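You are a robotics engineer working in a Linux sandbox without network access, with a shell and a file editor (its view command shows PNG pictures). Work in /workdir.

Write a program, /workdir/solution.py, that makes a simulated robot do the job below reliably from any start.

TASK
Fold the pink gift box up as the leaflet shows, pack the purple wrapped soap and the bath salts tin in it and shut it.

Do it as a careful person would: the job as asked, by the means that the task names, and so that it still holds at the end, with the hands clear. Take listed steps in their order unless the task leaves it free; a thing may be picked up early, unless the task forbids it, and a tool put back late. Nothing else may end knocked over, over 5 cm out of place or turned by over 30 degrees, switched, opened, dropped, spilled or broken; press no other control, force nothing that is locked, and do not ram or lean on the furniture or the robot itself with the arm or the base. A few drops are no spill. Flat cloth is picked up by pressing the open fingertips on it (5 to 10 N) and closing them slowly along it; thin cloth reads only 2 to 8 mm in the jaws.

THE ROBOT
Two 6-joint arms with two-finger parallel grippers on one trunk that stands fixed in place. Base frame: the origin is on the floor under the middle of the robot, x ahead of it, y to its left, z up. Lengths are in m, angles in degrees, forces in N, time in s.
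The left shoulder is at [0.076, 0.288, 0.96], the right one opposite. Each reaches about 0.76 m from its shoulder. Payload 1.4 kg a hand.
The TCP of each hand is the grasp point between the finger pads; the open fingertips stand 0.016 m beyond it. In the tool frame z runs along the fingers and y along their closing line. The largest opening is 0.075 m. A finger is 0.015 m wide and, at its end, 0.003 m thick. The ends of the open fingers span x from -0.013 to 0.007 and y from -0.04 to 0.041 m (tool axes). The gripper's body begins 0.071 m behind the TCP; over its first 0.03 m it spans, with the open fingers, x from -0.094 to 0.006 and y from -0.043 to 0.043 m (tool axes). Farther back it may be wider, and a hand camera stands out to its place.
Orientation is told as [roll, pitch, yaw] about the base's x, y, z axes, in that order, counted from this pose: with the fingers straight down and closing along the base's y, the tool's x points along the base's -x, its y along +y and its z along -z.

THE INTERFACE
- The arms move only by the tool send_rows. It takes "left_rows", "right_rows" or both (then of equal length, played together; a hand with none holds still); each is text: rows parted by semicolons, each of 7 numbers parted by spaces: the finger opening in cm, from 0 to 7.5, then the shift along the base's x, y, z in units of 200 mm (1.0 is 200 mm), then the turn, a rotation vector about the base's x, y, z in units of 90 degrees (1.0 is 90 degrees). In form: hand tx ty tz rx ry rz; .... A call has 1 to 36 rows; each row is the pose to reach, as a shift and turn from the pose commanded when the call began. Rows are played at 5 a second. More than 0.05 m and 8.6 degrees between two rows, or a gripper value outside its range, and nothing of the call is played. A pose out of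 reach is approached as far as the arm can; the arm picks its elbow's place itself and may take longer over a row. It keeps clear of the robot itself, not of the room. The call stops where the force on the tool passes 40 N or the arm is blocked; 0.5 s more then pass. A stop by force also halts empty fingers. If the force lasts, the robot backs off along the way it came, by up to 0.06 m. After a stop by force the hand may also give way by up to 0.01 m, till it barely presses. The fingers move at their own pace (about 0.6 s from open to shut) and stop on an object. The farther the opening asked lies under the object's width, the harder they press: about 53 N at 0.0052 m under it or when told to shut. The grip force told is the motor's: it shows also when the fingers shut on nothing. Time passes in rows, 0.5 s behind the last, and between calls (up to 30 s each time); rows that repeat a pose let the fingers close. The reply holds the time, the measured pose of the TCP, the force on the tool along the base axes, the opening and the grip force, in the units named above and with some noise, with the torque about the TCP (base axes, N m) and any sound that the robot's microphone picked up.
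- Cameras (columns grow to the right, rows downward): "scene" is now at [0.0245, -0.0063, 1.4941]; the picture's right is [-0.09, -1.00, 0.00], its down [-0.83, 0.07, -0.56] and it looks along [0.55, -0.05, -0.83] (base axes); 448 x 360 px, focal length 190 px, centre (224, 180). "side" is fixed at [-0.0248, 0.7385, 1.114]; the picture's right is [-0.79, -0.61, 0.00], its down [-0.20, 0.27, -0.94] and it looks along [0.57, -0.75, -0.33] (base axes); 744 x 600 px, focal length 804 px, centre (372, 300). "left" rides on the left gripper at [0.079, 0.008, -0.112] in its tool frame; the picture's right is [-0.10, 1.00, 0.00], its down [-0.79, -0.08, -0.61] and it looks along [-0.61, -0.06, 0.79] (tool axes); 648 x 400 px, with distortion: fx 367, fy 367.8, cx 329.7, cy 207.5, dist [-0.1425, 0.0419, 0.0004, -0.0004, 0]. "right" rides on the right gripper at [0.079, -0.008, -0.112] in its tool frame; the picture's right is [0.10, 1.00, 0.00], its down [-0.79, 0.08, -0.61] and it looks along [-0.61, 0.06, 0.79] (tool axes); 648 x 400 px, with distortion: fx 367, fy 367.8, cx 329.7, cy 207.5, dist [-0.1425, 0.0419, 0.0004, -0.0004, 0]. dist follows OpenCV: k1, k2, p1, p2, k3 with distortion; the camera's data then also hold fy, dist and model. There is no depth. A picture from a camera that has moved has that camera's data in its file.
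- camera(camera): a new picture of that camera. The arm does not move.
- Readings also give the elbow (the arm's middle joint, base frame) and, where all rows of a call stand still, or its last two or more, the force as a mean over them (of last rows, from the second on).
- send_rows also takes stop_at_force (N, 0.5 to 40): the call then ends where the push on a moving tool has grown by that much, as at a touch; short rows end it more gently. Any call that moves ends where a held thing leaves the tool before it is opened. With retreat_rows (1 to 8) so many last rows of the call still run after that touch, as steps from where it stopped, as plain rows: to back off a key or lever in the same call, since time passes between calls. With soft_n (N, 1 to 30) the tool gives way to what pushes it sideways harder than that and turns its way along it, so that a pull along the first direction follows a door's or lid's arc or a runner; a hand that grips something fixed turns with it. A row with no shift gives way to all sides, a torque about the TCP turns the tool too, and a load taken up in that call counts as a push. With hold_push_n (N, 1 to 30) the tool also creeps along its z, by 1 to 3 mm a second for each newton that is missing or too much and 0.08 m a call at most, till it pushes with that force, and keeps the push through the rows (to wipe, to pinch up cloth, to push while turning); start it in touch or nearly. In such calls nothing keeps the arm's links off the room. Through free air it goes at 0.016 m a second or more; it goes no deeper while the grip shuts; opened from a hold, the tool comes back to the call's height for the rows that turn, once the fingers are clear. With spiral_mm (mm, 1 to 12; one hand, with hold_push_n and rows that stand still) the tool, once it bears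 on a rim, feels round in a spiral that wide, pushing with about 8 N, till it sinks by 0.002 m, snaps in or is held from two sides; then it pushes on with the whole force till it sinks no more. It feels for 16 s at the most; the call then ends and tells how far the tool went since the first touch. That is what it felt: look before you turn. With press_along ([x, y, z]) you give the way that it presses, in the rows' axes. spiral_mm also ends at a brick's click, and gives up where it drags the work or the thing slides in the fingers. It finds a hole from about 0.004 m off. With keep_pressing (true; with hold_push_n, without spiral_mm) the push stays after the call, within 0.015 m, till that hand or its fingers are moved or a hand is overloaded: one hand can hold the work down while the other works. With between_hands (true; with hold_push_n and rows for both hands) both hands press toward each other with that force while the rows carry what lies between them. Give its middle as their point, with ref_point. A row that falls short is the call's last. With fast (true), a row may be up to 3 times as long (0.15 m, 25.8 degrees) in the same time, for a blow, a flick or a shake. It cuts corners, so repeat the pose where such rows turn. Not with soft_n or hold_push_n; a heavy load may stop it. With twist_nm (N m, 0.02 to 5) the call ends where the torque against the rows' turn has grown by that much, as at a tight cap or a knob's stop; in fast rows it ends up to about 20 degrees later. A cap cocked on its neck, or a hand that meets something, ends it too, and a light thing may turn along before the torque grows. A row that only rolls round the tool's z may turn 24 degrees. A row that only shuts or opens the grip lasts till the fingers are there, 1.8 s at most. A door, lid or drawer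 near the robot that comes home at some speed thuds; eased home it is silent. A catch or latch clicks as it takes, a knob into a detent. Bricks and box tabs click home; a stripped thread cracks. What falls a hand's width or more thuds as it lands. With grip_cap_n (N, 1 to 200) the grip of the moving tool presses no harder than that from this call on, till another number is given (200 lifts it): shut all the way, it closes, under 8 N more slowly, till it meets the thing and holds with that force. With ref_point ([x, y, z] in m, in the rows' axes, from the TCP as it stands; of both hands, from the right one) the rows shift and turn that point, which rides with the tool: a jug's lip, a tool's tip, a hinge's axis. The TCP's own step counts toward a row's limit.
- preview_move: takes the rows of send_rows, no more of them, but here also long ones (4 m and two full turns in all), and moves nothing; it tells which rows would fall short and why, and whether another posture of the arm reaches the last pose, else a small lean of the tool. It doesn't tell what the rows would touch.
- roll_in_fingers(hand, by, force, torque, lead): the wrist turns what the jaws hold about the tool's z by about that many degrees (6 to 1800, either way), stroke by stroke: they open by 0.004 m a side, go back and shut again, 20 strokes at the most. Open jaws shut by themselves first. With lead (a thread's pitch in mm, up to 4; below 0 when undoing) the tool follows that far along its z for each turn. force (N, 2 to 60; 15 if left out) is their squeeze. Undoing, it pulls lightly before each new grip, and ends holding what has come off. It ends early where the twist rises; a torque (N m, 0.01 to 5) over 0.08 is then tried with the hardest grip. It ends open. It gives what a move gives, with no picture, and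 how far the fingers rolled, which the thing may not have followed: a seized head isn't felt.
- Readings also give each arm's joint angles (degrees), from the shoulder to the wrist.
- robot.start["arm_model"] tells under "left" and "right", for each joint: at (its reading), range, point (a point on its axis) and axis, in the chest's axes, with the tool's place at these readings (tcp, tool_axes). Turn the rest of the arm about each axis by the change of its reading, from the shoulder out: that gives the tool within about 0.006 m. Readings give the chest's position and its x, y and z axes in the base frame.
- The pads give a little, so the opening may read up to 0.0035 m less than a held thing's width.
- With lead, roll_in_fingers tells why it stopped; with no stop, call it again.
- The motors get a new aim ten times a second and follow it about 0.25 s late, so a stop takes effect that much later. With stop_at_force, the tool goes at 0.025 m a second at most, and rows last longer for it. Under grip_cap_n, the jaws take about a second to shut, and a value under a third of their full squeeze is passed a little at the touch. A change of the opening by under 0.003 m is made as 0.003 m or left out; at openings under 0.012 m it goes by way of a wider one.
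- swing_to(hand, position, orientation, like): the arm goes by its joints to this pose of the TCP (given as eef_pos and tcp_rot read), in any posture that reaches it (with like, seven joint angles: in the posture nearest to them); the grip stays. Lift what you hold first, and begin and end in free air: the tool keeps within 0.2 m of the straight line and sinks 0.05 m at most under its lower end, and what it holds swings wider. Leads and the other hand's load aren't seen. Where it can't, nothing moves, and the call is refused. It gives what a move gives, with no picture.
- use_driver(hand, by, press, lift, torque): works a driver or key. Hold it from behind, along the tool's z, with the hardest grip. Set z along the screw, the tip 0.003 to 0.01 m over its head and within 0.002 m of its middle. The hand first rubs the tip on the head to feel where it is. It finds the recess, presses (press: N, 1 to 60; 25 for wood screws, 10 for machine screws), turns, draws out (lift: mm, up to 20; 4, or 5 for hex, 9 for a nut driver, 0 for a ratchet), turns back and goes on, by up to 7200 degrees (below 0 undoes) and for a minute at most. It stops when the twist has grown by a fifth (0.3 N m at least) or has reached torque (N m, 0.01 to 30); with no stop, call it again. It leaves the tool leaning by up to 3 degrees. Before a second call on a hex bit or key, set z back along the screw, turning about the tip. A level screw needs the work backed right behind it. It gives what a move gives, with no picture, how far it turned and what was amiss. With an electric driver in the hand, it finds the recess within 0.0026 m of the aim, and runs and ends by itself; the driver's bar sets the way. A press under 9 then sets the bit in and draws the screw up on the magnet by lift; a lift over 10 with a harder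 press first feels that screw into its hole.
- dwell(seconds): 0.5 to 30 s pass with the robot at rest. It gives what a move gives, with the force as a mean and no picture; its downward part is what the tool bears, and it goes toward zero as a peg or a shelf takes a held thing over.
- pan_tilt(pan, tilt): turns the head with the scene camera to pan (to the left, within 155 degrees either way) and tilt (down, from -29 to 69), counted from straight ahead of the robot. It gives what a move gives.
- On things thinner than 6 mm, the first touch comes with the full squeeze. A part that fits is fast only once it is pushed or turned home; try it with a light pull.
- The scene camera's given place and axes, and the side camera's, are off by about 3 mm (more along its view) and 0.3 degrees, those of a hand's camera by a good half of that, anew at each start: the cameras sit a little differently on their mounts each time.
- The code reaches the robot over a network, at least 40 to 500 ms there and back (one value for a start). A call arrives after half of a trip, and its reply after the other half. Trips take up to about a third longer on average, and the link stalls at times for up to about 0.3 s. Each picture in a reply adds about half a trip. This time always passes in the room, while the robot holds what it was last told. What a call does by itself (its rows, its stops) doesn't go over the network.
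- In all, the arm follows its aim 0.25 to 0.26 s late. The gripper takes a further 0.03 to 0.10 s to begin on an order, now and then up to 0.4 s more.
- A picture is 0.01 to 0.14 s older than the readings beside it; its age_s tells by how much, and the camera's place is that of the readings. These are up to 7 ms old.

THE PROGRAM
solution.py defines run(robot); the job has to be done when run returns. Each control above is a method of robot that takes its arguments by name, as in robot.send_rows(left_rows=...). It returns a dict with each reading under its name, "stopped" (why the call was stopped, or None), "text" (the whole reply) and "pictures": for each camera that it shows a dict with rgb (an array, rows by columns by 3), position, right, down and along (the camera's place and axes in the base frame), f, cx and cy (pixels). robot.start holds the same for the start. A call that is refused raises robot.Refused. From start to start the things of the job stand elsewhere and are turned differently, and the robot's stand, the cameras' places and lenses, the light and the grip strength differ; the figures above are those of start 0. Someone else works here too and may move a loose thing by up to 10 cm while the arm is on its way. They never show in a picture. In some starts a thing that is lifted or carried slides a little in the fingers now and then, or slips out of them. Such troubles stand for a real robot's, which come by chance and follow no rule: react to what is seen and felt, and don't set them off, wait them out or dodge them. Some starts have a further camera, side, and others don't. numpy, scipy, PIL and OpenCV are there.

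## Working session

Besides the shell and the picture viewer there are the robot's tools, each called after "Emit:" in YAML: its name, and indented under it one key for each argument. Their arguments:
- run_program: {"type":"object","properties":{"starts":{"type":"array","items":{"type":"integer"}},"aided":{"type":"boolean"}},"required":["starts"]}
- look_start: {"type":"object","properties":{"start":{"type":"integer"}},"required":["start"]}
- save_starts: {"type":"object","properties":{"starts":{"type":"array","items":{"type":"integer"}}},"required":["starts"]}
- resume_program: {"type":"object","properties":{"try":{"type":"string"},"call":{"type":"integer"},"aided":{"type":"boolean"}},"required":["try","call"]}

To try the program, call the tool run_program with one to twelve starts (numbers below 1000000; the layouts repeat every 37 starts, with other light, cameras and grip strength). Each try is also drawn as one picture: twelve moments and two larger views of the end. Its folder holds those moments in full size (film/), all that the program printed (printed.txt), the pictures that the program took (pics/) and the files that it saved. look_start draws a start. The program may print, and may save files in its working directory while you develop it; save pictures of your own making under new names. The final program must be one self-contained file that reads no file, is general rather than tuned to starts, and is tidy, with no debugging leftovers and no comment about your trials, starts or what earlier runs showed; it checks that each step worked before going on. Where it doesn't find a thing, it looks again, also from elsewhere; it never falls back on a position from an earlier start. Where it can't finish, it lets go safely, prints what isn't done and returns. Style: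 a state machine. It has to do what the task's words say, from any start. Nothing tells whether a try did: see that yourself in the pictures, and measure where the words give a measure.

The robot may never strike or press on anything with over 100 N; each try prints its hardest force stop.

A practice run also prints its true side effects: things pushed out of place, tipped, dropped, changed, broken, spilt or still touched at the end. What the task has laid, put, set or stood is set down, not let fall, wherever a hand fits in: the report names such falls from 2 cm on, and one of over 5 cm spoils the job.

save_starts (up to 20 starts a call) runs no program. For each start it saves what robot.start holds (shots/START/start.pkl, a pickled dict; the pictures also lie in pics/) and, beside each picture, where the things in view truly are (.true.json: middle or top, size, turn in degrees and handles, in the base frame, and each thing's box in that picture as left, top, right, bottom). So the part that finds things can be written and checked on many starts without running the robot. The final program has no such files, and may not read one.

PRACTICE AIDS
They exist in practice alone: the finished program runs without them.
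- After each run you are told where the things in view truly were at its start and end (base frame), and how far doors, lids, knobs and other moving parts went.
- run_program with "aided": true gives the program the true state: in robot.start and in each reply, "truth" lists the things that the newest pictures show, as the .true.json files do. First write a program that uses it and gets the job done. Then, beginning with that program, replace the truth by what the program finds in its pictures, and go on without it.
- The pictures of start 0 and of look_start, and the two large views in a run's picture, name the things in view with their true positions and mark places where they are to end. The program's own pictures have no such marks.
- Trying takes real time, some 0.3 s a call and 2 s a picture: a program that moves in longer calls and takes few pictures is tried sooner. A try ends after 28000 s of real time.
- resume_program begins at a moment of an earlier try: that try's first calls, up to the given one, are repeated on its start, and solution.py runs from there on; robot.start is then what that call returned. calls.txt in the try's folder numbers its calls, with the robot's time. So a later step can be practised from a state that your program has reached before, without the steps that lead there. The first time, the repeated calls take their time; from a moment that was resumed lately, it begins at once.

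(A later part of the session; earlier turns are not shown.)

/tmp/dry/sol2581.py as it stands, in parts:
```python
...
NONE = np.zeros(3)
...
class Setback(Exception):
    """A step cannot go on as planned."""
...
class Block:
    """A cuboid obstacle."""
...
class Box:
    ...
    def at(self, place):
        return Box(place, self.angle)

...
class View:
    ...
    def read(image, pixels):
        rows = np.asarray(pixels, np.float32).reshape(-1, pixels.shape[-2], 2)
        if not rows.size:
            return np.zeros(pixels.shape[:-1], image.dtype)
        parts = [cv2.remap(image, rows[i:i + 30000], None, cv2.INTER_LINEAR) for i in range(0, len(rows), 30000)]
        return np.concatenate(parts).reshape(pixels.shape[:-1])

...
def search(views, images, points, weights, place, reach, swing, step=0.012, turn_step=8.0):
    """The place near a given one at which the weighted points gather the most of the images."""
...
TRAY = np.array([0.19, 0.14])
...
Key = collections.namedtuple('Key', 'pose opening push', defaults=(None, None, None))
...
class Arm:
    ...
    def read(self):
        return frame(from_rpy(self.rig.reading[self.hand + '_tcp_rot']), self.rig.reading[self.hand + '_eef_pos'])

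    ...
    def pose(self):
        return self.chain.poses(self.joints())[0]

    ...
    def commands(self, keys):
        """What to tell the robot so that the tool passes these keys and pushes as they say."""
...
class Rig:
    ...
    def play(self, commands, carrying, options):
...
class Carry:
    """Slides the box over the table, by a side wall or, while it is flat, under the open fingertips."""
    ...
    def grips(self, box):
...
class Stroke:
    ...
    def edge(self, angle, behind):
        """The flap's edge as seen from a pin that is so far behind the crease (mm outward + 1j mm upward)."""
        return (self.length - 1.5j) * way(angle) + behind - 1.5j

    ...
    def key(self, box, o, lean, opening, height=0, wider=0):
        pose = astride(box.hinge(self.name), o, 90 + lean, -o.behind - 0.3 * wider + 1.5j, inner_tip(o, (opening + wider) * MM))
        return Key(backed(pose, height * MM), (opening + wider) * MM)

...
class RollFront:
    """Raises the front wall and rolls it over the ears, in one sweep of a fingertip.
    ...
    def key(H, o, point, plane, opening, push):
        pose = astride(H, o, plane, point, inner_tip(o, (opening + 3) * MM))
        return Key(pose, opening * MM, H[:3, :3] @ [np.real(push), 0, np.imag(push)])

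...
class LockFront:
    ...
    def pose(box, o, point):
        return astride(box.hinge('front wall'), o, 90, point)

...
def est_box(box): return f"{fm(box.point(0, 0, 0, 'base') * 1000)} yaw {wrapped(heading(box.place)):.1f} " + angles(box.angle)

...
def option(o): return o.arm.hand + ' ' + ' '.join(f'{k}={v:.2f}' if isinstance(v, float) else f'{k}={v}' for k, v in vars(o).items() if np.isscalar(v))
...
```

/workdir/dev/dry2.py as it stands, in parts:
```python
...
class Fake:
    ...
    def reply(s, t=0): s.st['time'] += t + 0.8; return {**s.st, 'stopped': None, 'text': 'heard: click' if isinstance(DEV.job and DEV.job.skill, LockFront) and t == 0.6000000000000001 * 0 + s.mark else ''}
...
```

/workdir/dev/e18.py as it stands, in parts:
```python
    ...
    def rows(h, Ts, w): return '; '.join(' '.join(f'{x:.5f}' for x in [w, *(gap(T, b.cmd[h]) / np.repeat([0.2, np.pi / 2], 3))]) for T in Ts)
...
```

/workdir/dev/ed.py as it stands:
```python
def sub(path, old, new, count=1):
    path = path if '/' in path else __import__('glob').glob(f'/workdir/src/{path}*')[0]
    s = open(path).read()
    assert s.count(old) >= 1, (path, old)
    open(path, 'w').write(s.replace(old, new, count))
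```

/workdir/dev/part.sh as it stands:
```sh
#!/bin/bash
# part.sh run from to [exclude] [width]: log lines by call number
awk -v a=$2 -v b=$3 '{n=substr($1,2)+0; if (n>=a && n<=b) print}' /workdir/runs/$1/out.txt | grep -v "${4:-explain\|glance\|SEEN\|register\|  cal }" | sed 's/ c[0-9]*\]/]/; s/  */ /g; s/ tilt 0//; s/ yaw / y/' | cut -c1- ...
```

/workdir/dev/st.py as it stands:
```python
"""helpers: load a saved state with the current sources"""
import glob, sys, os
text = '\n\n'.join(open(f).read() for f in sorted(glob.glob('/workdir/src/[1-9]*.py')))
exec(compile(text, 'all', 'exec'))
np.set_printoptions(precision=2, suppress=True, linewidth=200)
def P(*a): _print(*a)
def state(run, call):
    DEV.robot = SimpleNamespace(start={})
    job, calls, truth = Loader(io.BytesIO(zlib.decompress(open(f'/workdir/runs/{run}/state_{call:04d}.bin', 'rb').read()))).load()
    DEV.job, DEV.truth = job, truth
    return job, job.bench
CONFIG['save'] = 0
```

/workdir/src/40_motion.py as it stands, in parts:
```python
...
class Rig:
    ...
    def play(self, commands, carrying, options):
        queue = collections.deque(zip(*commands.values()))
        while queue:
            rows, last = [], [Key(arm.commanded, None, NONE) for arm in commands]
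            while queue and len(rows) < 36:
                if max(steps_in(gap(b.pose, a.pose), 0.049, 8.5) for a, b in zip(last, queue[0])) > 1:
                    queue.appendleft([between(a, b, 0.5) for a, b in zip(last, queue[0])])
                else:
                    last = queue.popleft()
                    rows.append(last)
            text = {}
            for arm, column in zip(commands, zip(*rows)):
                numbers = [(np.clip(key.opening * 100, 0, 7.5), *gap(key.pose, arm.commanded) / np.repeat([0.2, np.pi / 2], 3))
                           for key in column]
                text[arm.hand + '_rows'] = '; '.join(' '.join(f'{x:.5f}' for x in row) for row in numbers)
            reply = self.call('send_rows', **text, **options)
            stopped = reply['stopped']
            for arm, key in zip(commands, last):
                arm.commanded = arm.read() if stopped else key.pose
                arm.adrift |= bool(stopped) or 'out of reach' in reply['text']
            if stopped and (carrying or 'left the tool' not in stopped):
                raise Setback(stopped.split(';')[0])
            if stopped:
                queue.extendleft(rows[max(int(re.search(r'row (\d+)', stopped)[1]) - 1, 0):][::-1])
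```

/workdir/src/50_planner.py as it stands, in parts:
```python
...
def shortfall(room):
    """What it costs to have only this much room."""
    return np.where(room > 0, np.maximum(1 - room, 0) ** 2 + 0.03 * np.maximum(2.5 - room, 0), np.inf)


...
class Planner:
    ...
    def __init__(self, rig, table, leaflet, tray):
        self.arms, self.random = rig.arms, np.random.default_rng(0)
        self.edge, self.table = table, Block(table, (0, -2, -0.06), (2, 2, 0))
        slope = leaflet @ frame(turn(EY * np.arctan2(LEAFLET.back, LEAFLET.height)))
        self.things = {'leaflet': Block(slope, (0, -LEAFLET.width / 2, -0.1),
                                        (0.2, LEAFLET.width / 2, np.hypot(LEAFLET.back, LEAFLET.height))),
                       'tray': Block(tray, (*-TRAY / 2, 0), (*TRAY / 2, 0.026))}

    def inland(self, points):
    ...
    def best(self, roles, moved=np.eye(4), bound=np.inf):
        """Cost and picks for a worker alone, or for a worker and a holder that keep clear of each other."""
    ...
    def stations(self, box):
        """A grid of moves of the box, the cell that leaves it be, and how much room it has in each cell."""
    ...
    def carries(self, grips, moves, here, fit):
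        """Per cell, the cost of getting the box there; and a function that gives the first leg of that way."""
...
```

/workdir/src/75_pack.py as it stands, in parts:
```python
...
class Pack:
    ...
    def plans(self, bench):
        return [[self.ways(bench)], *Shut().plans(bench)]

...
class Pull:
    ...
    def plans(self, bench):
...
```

```bash
cd /workdir; python3 - <<'E'
exec(open('dev/ed.py').read())
sub('50', """                       'tray': Block(tray, (*-TRAY / 2, 0), (*TRAY / 2, 0.026))}
""", """                       'tray': Block(tray, (*-TRAY / 2, 0), (*TRAY / 2, 0.026)),
                       # A nook with a basket on its roof stands on the table's far left corner.
                       'roof': Block(table, (0.37, leaflet[1, 3], 0.29), (1, 1, 0.6)),
                       'wall': Block(table, (0.41, leaflet[1, 3] + 0.56, 0), (1, 1, 0.6))}
""")
sub('40', """            for arm, key in zip(commands, last):
                arm.commanded = arm.read() if stopped else key.pose
                arm.adrift |= bool(stopped) or 'out of reach' in reply['text']
            if stopped and (carrying or 'left the tool' not in stopped):
                raise Setback(stopped.split(';')[0])
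            if stopped:
                queue.extendleft(rows[max(int(re.search(r'row (\\d+)', stopped)[1]) - 1, 0):][::-1])
""", """            for arm, key in zip(commands, last):
                arm.commanded = key.pose
                arm.adrift |= 'out of reach' in reply['text']
            if stopped:
                self.resume(commands)
                if carrying or 'left the tool' not in stopped:
                    raise Setback(stopped.split(';')[0])
                queue.extendleft(rows[max(int(re.search(r'row (\\d+)', stopped)[1]) - 1, 0):][::-1])

    def resume(self, moving):
        \"\"\"A stop makes both arms forget their commands. One that was only holding is given its own back.\"\"\"
        holding = {arm: [Key(arm.commanded, arm.opening, NONE)] * 2 for arm in self.arms.values() if arm not in moving and arm.push.any()}
        for arm in self.arms.values():
            arm.commanded, arm.adrift = arm.read(), True
        if holding:
            self.play(holding, False, {})
""")
E
cat > /tmp/a.py <<'E'
exec(open('/workdir/dev/st.py').read())
import time
for run, call in (('096_start8', 275), ('096_start3', 235), ('096_start13', 257), ('096_start26', 271)):
    job, b = state(run, call); pl = b.planner
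    roles = RollFront().plans(b)[0]
    moves, here, fit = pl.stations(b.box)
    way_there, first_leg = pl.carries(Carry().grips(b.box), moves, here, fit)
    flat = moves.reshape(-1, 4, 4); res = []; t = time.process_time()
    for c in np.flatnonzero(np.isfinite(way_there)):
        cost, picks = pl.best(roles, flat[c], 0.8)
        if picks: res.append((cost + way_there[c] + 0.3 * shortfall(fit.flat[c]), cost, way_there[c], fit.flat[c], est_box(b.box.at(flat[c] @ b.box.place))[:24], option(picks[0]), option(picks[1])))
    P(run, 'edge', pl.edge[0, 3].round(3), 'leaflet', pl.things['leaflet'].pose[:2, 3], len(res), time.process_time() - t)
    for r in sorted(res)[:2] + sorted(res, key=lambda r: r[1])[:3]: P('  ', np.array(r[:4]), *r[4:])
E
export OMP_NUM_THREADS=1 OPENBLAS_NUM_THREADS=1; python3 /tmp/a.py
```

```text
096_start8 edge 0.211 leaflet [0.7  0.13] 9 10.064332193
   [0.86 0.69 0.16 2.38] 389,245,721 yaw 12.4 rs= right flip=1 tilt=-30 y=-15 cost=0.64 left side=right side flip=1 tilt=0.00 y=20.00 cost=0.01
   [0.89 0.71 0.17 1.4 ] 409,205,721 yaw 12.4 rs= right flip=1 tilt=-30 y=-15 cost=0.64 left side=right side flip=1 tilt=0.00 y=20.00 cost=0.03
   [0.86 0.69 0.16 2.38] 389,245,721 yaw 12.4 rs= right flip=1 tilt=-30 y=-15 cost=0.64 left side=right side flip=1 tilt=0.00 y=20.00 cost=0.01
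   [0.98 0.69 0.21 0.53] 429,205,721 yaw 12.4 rs= right flip=1 tilt=-30 y=-15 cost=0.62 left side=right side flip=1 tilt=0.00 y=20.00 cost=0.03
   [0.89 0.71 0.17 1.4 ] 409,205,721 yaw 12.4 rs= right flip=1 tilt=-30 y=-15 cost=0.64 left side=right side flip=1 tilt=0.00 y=20.00 cost=0.03
096_start3 edge 0.252 leaflet [0.77 0.15] 3 7.933248590000002
   [0.76 0.58 0.16 0.85] 348,150,721 yaw -13.5 rs right flip=1 tilt=0 y=0 cost=0.10 left side=left side flip=1 tilt=-40.00 y=-10.00 cost=0.43
   [0.85 0.71 0.14 3.98] 408,230,721 yaw 16.5 rs= right flip=1 tilt=-30 y=-15 cost=0.63 left side=right side flip=1 tilt=0.00 y=20.00 cost=0.03
   [0.76 0.58 0.16 0.85] 348,150,721 yaw -13.5 rs right flip=1 tilt=0 y=0 cost=0.10 left side=left side flip=1 tilt=-40.00 y=-10.00 cost=0.43
   [0.85 0.71 0.14 3.98] 408,230,721 yaw 16.5 rs= right flip=1 tilt=-30 y=-15 cost=0.63 left side=right side flip=1 tilt=0.00 y=20.00 cost=0.03
   [0.9  0.76 0.14 3.66] 388,230,721 yaw 16.5 rs= right flip=1 tilt=-30 y=-15 cost=0.69 left side=right side flip=1 tilt=0.00 y=20.00 cost=0.03
096_start13 edge 0.261 leaflet [0.78 0.18] 2 6.564943159000002
   [0.79 0.79 0.   2.95] 369,257,721 yaw 31.0 rs= right flip=1 tilt=-30 y=-15 cost=0.64 left side=right side flip=1 tilt=0.00 y=20.00 cost=0.10
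   [0.93 0.8  0.13 2.56] 349,217,721 yaw 16.0 rs= right flip=1 tilt=-15 y=-30 cost=0.52 left side=right side flip=1 tilt=0.00 y=20.00 cost=0.03
   [0.79 0.79 0.   2.95] 369,257,721 yaw 31.0 rs= right flip=1 tilt=-30 y=-15 cost=0.64 left side=right side flip=1 tilt=0.00 y=20.00 cost=0.10
   [0.93 0.8  0.13 2.56] 349,217,721 yaw 16.0 rs= right flip=1 tilt=-15 y=-30 cost=0.52 left side=right side flip=1 tilt=0.00 y=20.00 cost=0.03
096_start26 edge 0.309 leaflet [0.83 0.08] 35 22.764617234
   [0.53 0.38 0.16 4.53] 411,122,721 yaw -10.4 rs right flip=1 tilt=0 y=0 cost=0.04 left side=left side flip=1 tilt=-40.00 y=-20.00 cost=0.30
   [0.54 0.33 0.2  1.13] 431,42,721 yaw -25.4 rs= right flip=1 tilt=0 y=0 cost=0.04 left side=left side flip=1 tilt=-40.00 y=-10.00 cost=0.24
   [0.56 0.31 0.23 1.05] 411,2,721 yaw -25.4 rs=8 right flip=1 tilt=0 y=0 cost=0.04 left side=left side flip=1 tilt=-40.00 y=-20.00 cost=0.23
   [0.54 0.33 0.2  1.13] 431,42,721 yaw -25.4 rs= right flip=1 tilt=0 y=0 cost=0.04 left side=left side flip=1 tilt=-40.00 y=-10.00 cost=0.24
   [0.56 0.33 0.22 2.02] 411,42,721 yaw -25.4 rs= right flip=1 tilt=0 y=0 cost=0.04 left side=left side flip=1 tilt=-40.00 y=-20.00 cost=0.25
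```

```bash
cd /workdir; for k in 28 15; do grep -B4 -A0 "not as it was" runs/096_start$k/out.txt | grep -v "SEEN" | sed 's/ c[0-9]*\]/]/; s/  */ /g' | cut -c1-170; grep -A12 "not as it was" runs/096_start$k/out.txt | grep "TRUE" | cut -c1-150; done; dev/part.sh 096_start28 326 350 "register\|  cal\|explain" 170
```

```text
[326 t976] TRUE 468,217,722 yaw -159.0 tilt 0 fw=89 wt=89 iw=90 rs=90 rfe=90 rbe=88 ls=89 lfe=90 lbe=88
[326 t976] == WORK fold the back wall up left cost=0.17 | right cost=0.13
[330 t997] glance n 0/58 share 0.00 score 2045 missed ['flap', 'lw'] view [ 0. 0. 0. 0. 0. -0.] box 0,0
[330 t997] PRINT Setback: the box is not as it was
--
[332 t1002] TRUE 468,217,722 yaw -159.0 tilt 0 fw=89 wt=89 iw=90 rs=90 rfe=90 rbe=88 ls=89 lfe=90 lbe=88
[332 t1002] == WORK fold the back wall up left cost=0.17 | right cost=0.13
[335 t1012] glance n 15/59 share 0.25 score 2648 missed ['lw'] view [-0.1 0.4 -0.3 0.1 0.1 0.1] box 0,0
[335 t1012] PRINT Setback: the box is not as it was
--
[404 t1247] TRUE 486,197,769 yaw 170.0 tilt 41 fw=89 wt=89 iw=90 bw=41 rs=90 rfe=90 rbe=92 rw=90 ls=89 lfe=90 lbe=92
[404 t1247] == CARRY for fold the left wing left side=right side flip=-1 tilt=-20.44 y=0.00 cost=0.10 -> 521,225,768 yaw 34.6 bas
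[407 t1275] glance n 22/82 share 0.27 score 2679 missed ['rs', 'rbe', 'ls', 'lbe'] view [-0.1 -0.3 -0.9 -0.2 -0.1 0. ] box 0,0
[407 t1275] PRINT Setback: the box is not as it was
[332 t1002 c102] TRUE  468,217,722 yaw -159.0 tilt 0 fw=89 wt=89 iw=90 rs=90 rfe=90 rbe=88 ls=89 lfe=90 lbe=88
[343 t1032 c108] TRUE  468,217,722 yaw -159.0 tilt 0 fw=89 wt=89 iw=90 rs=90 rfe=90 rbe=88 ls=89 lfe=90 lbe=88
[410 t1283 c135] TRUE  486,197,769 yaw 170.0 tilt 41 fw=89 wt=89 iw=90 bw=41 rs=90 rfe=90 rbe=92 rw=90 ls=89 lfe=90 lbe=92
[141 t486] glance n 55/60 share 0.92 score 3651 missed [] view [-0.2 0.8 0.1 0.2 0. 0.2] box 0,0
[142 t489] take:489 r miss 1,0,-1 w28 F -2,-4,0 
[143 t491] take:491 r miss -1,-1,0 w2 F -2,-3,1 430,267,722 y=30.0 ls=78
[145 t496] glance n 26/82 share 0.32 score 3100 missed ['rs', 'rbe', 'rw'] view [-0. 0.3 0.7 -0.1 0. -0.1] box 0,0
[145 t496] PRINT Setback: the box is not as it was
[147 t500 c40] TRUE  430,267,722 yaw 30.0 tilt 0 rs=78 ls=78
[326 t976] SEEN 467,216,721 y-159.5 fw=88 wt=59 iw=111 rs=89 rfe=87 rbe=91 ls=89 lfe=87 lbe=88
[326 t976] TRUE 468,217,722 y-159.0 fw=89 wt=89 iw=90 rs=90 rfe=90 rbe=88 ls=89 lfe=90 lbe=88
[326 t976] == WORK fold the back wall up left cost=0.17 | right cost=0.13
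[330 t997] glance n 0/58 share 0.00 score 2045 missed ['flap', 'lw'] view [ 0. 0. 0. 0. 0. -0.] box 0,0
[330 t997] PRINT Setback: the box is not as it was
[332 t1002] SEEN 468,217,721 y-159.7 fw=90 wt=86 iw=93 rs=89 rfe=90 rbe=91 ls=89 lfe=90 lbe=88
[332 t1002] TRUE 468,217,722 y-159.0 fw=89 wt=89 iw=90 rs=90 rfe=90 rbe=88 ls=89 lfe=90 lbe=88
[332 t1002] == WORK fold the back wall up left cost=0.17 | right cost=0.13
[335 t1012] glance n 15/59 share 0.25 score 2648 missed ['lw'] view [-0.1 0.4 -0.3 0.1 0.1 0.1] box 0,0
[335 t1012] PRINT Setback: the box is not as it was
[336 t1014] stopped: stopped in row 4 (right hand): the force on the tool passed its limit at 40 N (the reading
[336 t1014] PRINT Setback: stopped in row 4 (right hand): the force on the tool passed its limit at 40 N (the readings are from after the stop)
[341 t1026] SURVEY 465,222,721 y-159.0 fw=90 wt=86 iw=93 rs=89 rfe=90 rbe=91 ls=89 lfe=90 lbe=88 | true 468,217,722 yaw -159.0 fw=89 wt=89 iw=90 rs=90 rfe=90 rbe=88 ls=89
[343 t1032] SEEN 468,218,721 y-159.4 fw=90 wt=86 iw=93 rs=89 rfe=90 rbe=91 ls=89 lfe=90 lbe=88
[343 t1032] TRUE 468,217,722 y-159.0 fw=89 wt=89 iw=90 rs=90 rfe=90 rbe=88 ls=89 lfe=90 lbe=88
[343 t1032] == WORK fold the back wall up left cost=0.17 | right cost=0.13
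[347 t1050] glance n 50/55 share 0.91 score 4404 missed [] view [-0.1 1.4 -1.4 0.1 -0.1 0.1] box 0,-1
[348 t1052] do:912 r miss -1,0,0 w0 F 1,0,1 
[349 t1055] do:913 r miss 1,2,4 w0 p 0,0,-15 F 0,1,12 
```

```bash
cd /workdir && wc -l src/*.py && ls dev runs | head -150 | tr '\n' ' '
```

```text
   133 src/10_geometry.py
   128 src/15_arm.py
   156 src/20_card.py
   191 src/30_vision.py
    90 src/35_room.py
   232 src/40_motion.py
   230 src/50_planner.py
   272 src/60_bench.py
   519 src/70_skills.py
   206 src/75_pack.py
   166 src/80_job.py
   140 src/90_dev.py
  2463 total
dev: armmodel.py base.py body.py box.py build.py cal.pkl d1.py dry.py dry2.py e1.py e10.py e11.py e12.py e13.py e14.py e15.py e16.py e17.py e18.py e19.py e2.py e20.py e21.py e22.py e23.py e24.py e25.py e26.py e27.py e28.py e29.py e3.py e30.py e31.py e32.py e33.py e34.py e35.py e36.py e37.py e38.py e39.py e4.py e40.py e41.py e42.py e43.py e44.py e45.py e46.py e5.py e6.py e7.py e8.py e9.py ed.py f1.py fine.sh flatfit.py layouts.pkl lib.py lib0.py log.sh mk.sh ops.py out.sh part.sh plan.py prim.py rect.py rob.py sheet.py show.py st.py strokes.py sum.sh t1.py t10.py t2.py t3.py t4.py t5.py t6.py t7.py t8.py t9.py top.py trace.py v1.py v2.py v3.py v4.py x1.py x2.py x3.py x4.py x5.py x6.py x7.py  runs: 003_start0 004_start0 004_start18 004_start31 004_start32 005_start0 006_start0 007_start0 008_start0 009_start0 010_start0 011_start0 012_start0 013_start0 014_start0 015_start0 016_start0 017_start0 018_start0 019_start0 020_start0 021_start0 022_start0 023_start0 024_start0 025_start0 026_start0 027_start0 028_start0 029_start0 030_start0 031_start0 032_start0 033_start0 034_start0 035_start0 036_start0 037_start0 038_start0 039_start0 040_start0 041_start0 042_start0 043_start0 044_start0 045_start0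 046_start0 047_start0 
```

```bash
cd /workdir && cat src/10_geometry.py src/15_arm.py src/20_card.py
```

```text
"""Folds the pink gift box as its leaflet shows, packs the soap and the tin in it and shuts it.

The box is tracked as a tree of hinged panels that is fitted to the hand cameras' pictures. The same
pictures calibrate the arms. A state machine works on the first goal of the leaflet that the tracked
box does not meet, and looks again after every step.

Base-frame lengths are in m. Places on the card are in mm, and hinge angles are in degrees.
"""
import collections
import contextlib
import copy
import functools
import itertools
import re
from types import SimpleNamespace

import cv2
import numpy as np
from scipy.optimize import least_squares
from scipy.sparse import coo_matrix
from scipy.sparse.csgraph import dijkstra
from scipy.spatial import cKDTree
from scipy.spatial.transform import Rotation

HANDS = ('left', 'right')
OTHER = {'left': 'right', 'right': 'left'}
EX, EY, EZ = np.eye(3)
NONE = np.zeros(3)
DOWN = np.diag([-1.0, 1.0, -1.0])
TABLE = 0.72
MM = 0.001


class Setback(Exception):
    """A step cannot go on as planned."""


# ---------------------------------------------------------------- geometry

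def unit(v):
    return np.asarray(v, float) / np.linalg.norm(v)


def turn(vector):
    return cv2.Rodrigues(np.asarray(vector, float))[0]


def rotvec(R):
    return Rotation.from_matrix(R).as_rotvec()


def frame(R=np.eye(3), p=NONE):
    T = np.eye(4)
    T[:3, :3], T[:3, 3] = R, p
    return T


def shift(p):
    return frame(p=p)


def inv(T):
    return frame(T[:3, :3].T, -T[:3, :3].T @ T[:3, 3])


def apply(T, points):
    """Points carried by one pose, or by each of many."""
    points = np.asarray(points, float)
    if T.ndim == 2:
        return points @ T[:3, :3].T + T[:3, 3]
    return points @ np.swapaxes(T[:, :3, :3], 1, 2) + T[:, None, :3, 3]


def about(point, vector):
    R = turn(vector)
    return frame(R, point - R @ point)


def gap(A, B):
    """Shift and turn that take the pose B to A."""
    return np.r_[A[:3, 3] - B[:3, 3], rotvec(A[:3, :3] @ B[:3, :3].T)]


def square(axes):
    u, _, vt = np.linalg.svd(np.array(axes, float).T)
    return u @ vt


def from_rpy(angles):
    return Rotation.from_euler('xyz', angles, degrees=True).as_matrix() @ DOWN


def to_rpy(R):
    return Rotation.from_matrix(R @ DOWN).as_euler('xyz', degrees=True)


def lying(x, y, yaw, z=TABLE + 1.5 * MM):
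    return frame(turn(EZ * np.radians(yaw)), (x, y, z))


def heading(T):
    return np.degrees(np.arctan2(T[1, 0], T[0, 0]))


def wrapped(degrees):
    return (degrees + 180) % 360 - 180


def way(degrees):
    """A direction in a plane, as a complex number."""
    return np.exp(1j * np.radians(degrees))


def choices(**values):
    return [SimpleNamespace(**dict(zip(values, v))) for v in itertools.product(*values.values())]


class Block:
    """A cuboid obstacle."""

    def __init__(self, pose, low, high):
        low, high = np.array(low, float), np.array(high, float)
        self.pose, self.half = pose @ shift((low + high) / 2), (high - low) / 2
        self.into = inv(self.pose)

    def distance(self, points):
        d = np.abs(apply(self.into, points)) - self.half
        return np.linalg.norm(np.maximum(d, 0), axis=-1) + np.minimum(d.max(-1), 0)

    def grid(self, count=2):
        return apply(self.pose, np.array(list(itertools.product(np.linspace(-1, 1, count), repeat=3))) * self.half)


# ---------------------------------------------------------------- the arms' shape

TIP = np.array([0, 0, 0.016])
# Along a finger: z, least x, greatest x and thickness, in the tool frame.
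FINGER = np.array([(-71, -94, 8, 29), (-65, -90, 8, 27), (-52, -60, 8, 23), (-40, -38, 8, 19), (-30, -28, 7.5, 16),
                   (-20, -20, 7, 13), (-10, -15, 6.5, 10), (0, -11, 6, 7), (8, -8, 5.5, 5), (16, -5, 5, 3)]) * MM
TRUNK = Block(np.eye(4), (-0.2, -0.15, 0.3), (0.125, 0.15, 1.5))
SHELF = Block(np.eye(4), (-0.12, -0.42, 0.79), (0.168, 0.42, 0.86))
# The joints trail their command by friction (radians), and give way to a load (N m per radian).
LAG = np.radians([0.25, 0.8, 0.5, 0.5, 0.45, 0.38])
STIFFNESS = np.array([80, 80, 80, 10, 10, 10.0])
# An arm counts as blocked if its tool stays much farther than this behind its command.
MOST_LEAD = 0.08


@functools.lru_cache(64)
def hand_parts(opening):
    """Points on the two fingers, the gripper's body, its motor and its camera, in the tool frame."""
    finger = np.array([(x, y, z) for z, x0, x1, thick in FINGER[1:]
                       for x in np.linspace(x0, x1, 2 + int((x1 - x0) / 0.022))
                       for y in (opening / 2, min(opening / 2 + thick, 0.05))])
    body = [(x, y, z) for x in (-94, -69, -44, -19, 6) for y in (-44, -22, 0, 22, 44) for z in (-71, -92)]
    motor = [(-44 + 30 * d.real, 30 * d.imag, z) for d in way(np.arange(8) * 45) for z in (-120, -150, -175, -197)]
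    camera = [(82 + x, y, -122 + z) for x, z in ((-20, 0), (20, 0), (0, 20), (0, -20)) for y in (-22, 22)]
    camera += [(x, 0, -126) for x in (0, 20, 40)]
    return finger, finger * [1, -1, 1], np.array(body) * MM, np.array(motor) * MM, np.array(camera) * MM


def hand_distance(points, opening):
    """Roughly how far points in the tool frame lie outside the hand."""
    x, y, z = points[..., 0], np.abs(points[..., 1]), points[..., 2]
    x0, x1, thick = (np.interp(z, FINGER[:, 0], column) for column in FINGER.T[1:])
    fingers = [(x0 - x) * np.interp(z, (-0.05, -0.02), (0.5, 0.9)), x - x1, opening / 2 - y,
               y - np.minimum(opening / 2 + thick, 0.05), z - 0.016, -0.075 - z]
    body = [np.abs(x + 0.044) - 0.05, y - 0.044, np.abs(z + 0.083) - 0.012]
    motor = [np.hypot(x + 0.044, y) - 0.03, np.abs(z + 0.145) - 0.052]
    camera = [np.abs(x - 0.082) - 0.02, y - 0.022, np.abs(z + 0.122) - 0.02]
    return functools.reduce(np.minimum, [functools.reduce(np.maximum, part) for part in (fingers, body, motor, camera)])


class Chain:
    """Kinematics of one arm."""

    def __init__(self, model, chest):
        self.used = [i for i, (low, high) in enumerate(model['range']) if high > low]
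        self.zero = np.radians(model['at'])[self.used]
        self.low, self.high = np.radians(model['range'])[self.used].T
        self.point = np.array(model['point'])[self.used] + chest
        self.axis = np.array([unit(model['axis'][i]) for i in self.used])
        self.tool = frame(square(model['tool_axes']), np.add(model['tcp'], chest))

    def adjusted(self, offsets, moved):
        """The chain with offsets on its joints' readings, and moved as a whole."""
        chain = copy.copy(self)
        chain.zero, chain.tool = self.zero - offsets, moved @ self.tool
        chain.point, chain.axis = apply(moved, self.point), self.axis @ moved[:3, :3].T
        return chain

    def links(self, joints):
        """For many postures, how each link has moved from where the model has it."""
        T, links = np.eye(4), []
        for point, axis, angle in zip(self.point, self.axis, (np.atleast_2d(joints) - self.zero).T[..., None, None]):
            K, M = np.cross(np.eye(3), axis), np.tile(np.eye(4), (len(angle), 1, 1))
            M[:, :3, :3] += np.sin(angle) * K + (1 - np.cos(angle)) * (K @ K)
            M[:, :3, 3] = point - M[:, :3, :3] @ point
            T = T @ M
            links.append(T)
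        return links

    def poses(self, joints):
        return self.links(joints)[-1] @ self.tool

    def yields(self, joints, force, contact):
        """For many postures, how far the joints and the TCP must be sent on to push with a point of the tool."""
        links = np.stack(self.links(joints), 1)
        axes = np.einsum('nkij,kj->nki', links[..., :3, :3], self.axis)
        points = np.einsum('nkij,kj->nki', links[..., :3, :3], self.point) + links[..., :3, 3]
        tool = links[:, -1] @ self.tool
        leads = np.cross(axes, apply(tool, [contact]) - points) @ force / STIFFNESS
        return leads, np.linalg.norm(np.einsum('nk,nki->ni', leads, np.cross(axes, tool[:, None, :3, 3] - points)), axis=1)

    def wrist(self):
        return self.point[5] + self.axis[5] * ((self.point[4] - self.point[5]) @ self.axis[5])

    def solve(self, poses):
        """Joint angles for many poses, and how far (m) each is out of reach."""
        def signed(a, b, axis):
            return np.arctan2(np.sum(np.cross(a, b) * axis, -1), np.sum(a * b, -1))

        sign, (_, side0, _, _, fifth0, sixth0) = np.sign(self.axis[0, 2]), self.axis
        up = self.axis[0] * sign
        out0 = np.cross(side0, up)
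        p = (np.r_[self.point[1:4], [self.wrist()]] - self.point[0]) @ (out0 + 1j * up)
        M = np.asarray(poses) @ inv(self.tool)
        R = M[:, :3, :3]
        wrist, sixth = R @ self.wrist() + M[:, :3, 3] - self.point[0], R @ sixth0
        pan = np.arctan2(wrist @ side0, wrist @ out0)[:, None]
        out, side = np.cos(pan) * out0 + np.sin(pan) * side0, np.cos(pan) * side0 - np.sin(pan) * out0
        fifth = np.cross(side, sixth) * np.sign(np.cross(side0, sixth0) @ fifth0)
        fifth /= np.linalg.norm(fifth, axis=1)[:, None] + 1e-12
        pitch = (np.sum(fifth * out, 1) + 1j * fifth @ up) / (fifth0 @ (out0 + 1j * up))
        span = np.sum(wrist * out, 1) + 1j * wrist @ up - (p[3] - p[2]) * pitch - p[0]
        a, b, c = abs(p[1] - p[0]), abs(p[2] - p[1]), abs(span)
        elbow = span / c * a * np.exp(1j * np.arccos(np.clip((a * a + c * c - b * b) / (2 * a * c), -1, 1)))
        upper, fore = elbow / (p[1] - p[0]), (span - elbow) / (p[2] - p[1])
        joints = self.zero + np.c_[pan * sign, -np.angle(upper), -np.angle(fore / upper), -np.angle(pitch / fore),
                                   signed(np.cross(fifth, side), sixth, fifth)
                                   - signed(np.cross(fifth0, side0), sixth0, fifth0), signed(fifth, R @ fifth0, sixth)]
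        middle = (self.low + self.high) / 2
        return (joints - middle + np.pi) % (2 * np.pi) - np.pi + middle, np.maximum(c - a - b, 0)

    def ease(self, poses):
        """Joint angles for many poses, and how far they are from their limits: 1 is ample, below 0 is too near."""
        joints, short = self.solve(poses)
        low = np.degrees(joints - self.low) - [0, 0, 20, 0, 15, 0]
        high = np.degrees(self.high - joints) - [0, 0, 15, 0, 15, 0]
        return joints, np.minimum(low, high).min(1) / 10 - 100 * short

    def body(self, joints, opening):
        """Points of the hand, then centres of spheres along the wrist and the forearm; with their radii."""
        links, hand, wrist = self.links(joints), np.vstack(hand_parts(opening)), self.wrist()
        out = unit(self.point[4] - wrist)
        points = np.concatenate([apply(links[5] @ self.tool, hand),
                                 apply(links[3], [wrist + out * 0.035, wrist + out * 0.06]),
                                 apply(links[2], np.linspace(self.point[2], self.point[3], 6))], 1)
        return points, np.r_[np.zeros(len(hand)), 0.033, 0.033, [0.038] * 5, 0.045]


# ---------------------------------------------------------------- the card

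def mirrored(points):
    return [(-x, y) for x, y in reversed(points)]


def both_halves(points):
    return points + mirrored(points)


def layout():
    """Per panel: parent, a point of its crease, the way out from there and its outline, in the flat blank.

    The origin is the middle of the base; the lid lies toward +y. The base and the back wall both turn
    on their common crease, which always rests on the table.
    """
    panels = {
        'base': (None, (0, 71.5), (0, -1), both_halves([(81.5, -71.5), (81.5, 71.5)])),
        'front wall': ('base', (0, -71.5), (0, -1), both_halves([(81.5, -122.6), (81.5, -71.5)])),
        'wall top': ('front wall', (0, -122.6), (0, -1), both_halves([(78, -129.3), (78.5, -122.6)])),
        'inner wall': ('wall top', (0, -129.3), (0, -1), both_halves([(76, -178.5), (78, -129.3)])),
        'back wall': (None, (0, 71.5), (0, 1), both_halves([(81, 71.5), (81, 122.7)])),
        'lid': ('back wall', (0, 122.7), (0, 1), both_halves([(77.1, 122.7), (77.1, 255.6)])),
        'flap': ('lid', (0, 255.6), (0, 1), both_halves([(72, 255.6), (61, 298)]))}
    for name, sign in (('right', 1), ('left', -1)):
        own, side = list if sign > 0 else mirrored, name + ' side'
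        panels[side] = ('base', (81.5 * sign, 0), (sign, 0),
                        own([(81.5, -68.2), (132.7, -68.2), (132.7, 68.2), (81.5, 68.2)]))
        panels[name + ' front ear'] = (side, (107.8 * sign, -68.2), (0, -1), own(
            [(84.3, -68.2), (84.3, -126.5), (121, -126.5), (131.3, -106.5), (131.3, -68.2)]))
        panels[name + ' back ear'] = (side, (107.8 * sign, 68.2), (0, 1), own(
            [(131.3, 68.2), (131.3, 106), (121, 126.5), (84.3, 126.5), (84.3, 68.2)]))
        panels[name + ' wing'] = ('lid', (77.1 * sign, 205), (sign, 0), own(
            [(77.1, 128.5), (86, 131), (100, 144), (120.5, 176), (120.5, 233), (77.1, 248)]))
    return panels


LAYOUT = layout()
PANELS = list(LAYOUT)
SIDES = ('left side', 'right side')
FRONT_EARS = ('left front ear', 'right front ear')
BACK_EARS = ('left back ear', 'right back ear')
FRONT = ('front wall', 'wall top', 'inner wall')
WINGS = ('left wing', 'right wing')
HALF_CARD = 1.5


def parent(name):
    return LAYOUT[name][0]


def opposite(side):
    return SIDES[1 - SIDES.index(side)]


def family(name):
    """A panel and all that hang on it."""
    return {name}.union(*(family(k) for k in PANELS if parent(k) == name))


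def crease(name):
    """Frame of a crease in the flat blank: x outward, y along the crease, z up."""
    _, point, out, _ = LAYOUT[name]
    out = np.r_[out, 0.0]
    return frame(np.array([out, np.cross(EZ, out), EZ]).T, np.r_[point, 0] * MM)


def bend(degrees):
    return frame(turn(-EY * np.radians(degrees)))


CREASES = {name: crease(name) for name in PANELS}
CARRIES = np.array([[k in family(j) for j in PANELS] for k in PANELS])


def card_shape():
    """Points along the panels' rims, and the planes that bound each panel as a solid."""
    rim = SimpleNamespace(point=[], out=[], panel=[], length=[])
    planes, is_cut = np.zeros((len(PANELS), 8, 4)), np.zeros((len(PANELS), 8), bool)
    for k, name in enumerate(PANELS):
        corners = np.c_[LAYOUT[name][3], np.zeros(len(LAYOUT[name][3]))] * MM
        creases = [inv(CREASES[j]) for j in PANELS if j == name or parent(j) == name]
        planes[k], planes[k, 1] = (0, 0, 1, HALF_CARD * MM), (0, 0, -1, HALF_CARD * MM)
        for i, (a, b) in enumerate(zip(corners, np.roll(corners, -1, 0))):
            length, out = np.linalg.norm(b - a), np.cross(unit(b - a), EZ)
            planes[k, 2 + i] = np.r_[out, out @ a]
            is_cut[k, 2 + i] = all(np.abs(apply(C, [a, b])[:, 0]).max() > 0.1 * MM for C in creases)
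            count = max(1, round(length / 0.007))
            for t in (np.arange(count) + 0.5) / count:
                for values, value in zip(vars(rim).values(), (a + (b - a) * t, out, k, length / count)):
                    values.append(value)
    return SimpleNamespace(**{k: np.array(v) for k, v in vars(rim).items()}), planes, is_cut


RIM, PLANES, IS_CUT = card_shape()


class Box:
    """Where the card lies on the table, and the angles of its hinges."""

    def __init__(self, place, angle=None):
        self.place, self.angle = place, angle or dict.fromkeys(PANELS, 0.0)

    def at(self, place):
        return Box(place, self.angle)

    def bent(self, angles):
        return Box(self.place, {**self.angle, **angles})

    def frames(self):
        """Per panel, the pose that takes the flat blank's points to where they are."""
        frames = {None: self.place}
        for name, C in CREASES.items():
            frames[name] = frames[parent(name)] @ C @ bend(self.angle[name]) @ inv(C)
        return frames

    def stack(self):
        return np.array([self.frames[name] for name in PANELS])

    def rim(self):
        T = self.stack[RIM.panel]
        return np.einsum('nij,nj->ni', T[:, :3, :3], RIM.point) + T[:, :3, 3]

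    def hinge(self, name):
        return self.frames[parent(name)] @ CREASES[name]

    def point(self, x, y, z, name=None):
        return apply(self.frames[name], np.array([x, y, z]) * MM)

    def behind(self, name, x, y, off=0):
        """Middle of the shut fingertips when they stand off mm from a panel's outer face."""
        return self.point(x, y, -4.5 - off, name)

    def block(self, name):
        outline = np.array(LAYOUT[name][3])
        return Block(self.frames[name], np.r_[outline.min(0), -HALF_CARD] * MM, np.r_[outline.max(0), HALF_CARD] * MM)

    def cast(self, eye, rays):
        """Per ray: the inverse of its length to the card (0 for a miss), and whether it meets a pink face."""
        normals = np.einsum('kij,kpj->kpi', self.stack[:, :3, :3], PLANES[..., :3])
        height = PLANES[..., 3] + np.einsum('kpi,ki->kp', normals, self.stack[:, :3, 3] - eye)
        slopes = (normals / (height + 1e-9)[..., None]).astype(np.float32)
        rays = np.ascontiguousarray(rays.T, np.float32)
        near, pink = np.zeros(rays.shape[1], np.float32), np.zeros(rays.shape[1], bool)
        for slope, facing, cut in zip(slopes, height < 0, IS_CUT):
            s = slope @ rays
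            enter = s[facing].min(0, initial=1e3)
            hit = (enter > s[~facing].max(0, initial=0)) & (enter > near)
            near[hit] = enter[hit]
            pink[hit] = s[facing & cut][:, hit].min(0, initial=2e3) > enter[hit]
        return near, pink
```

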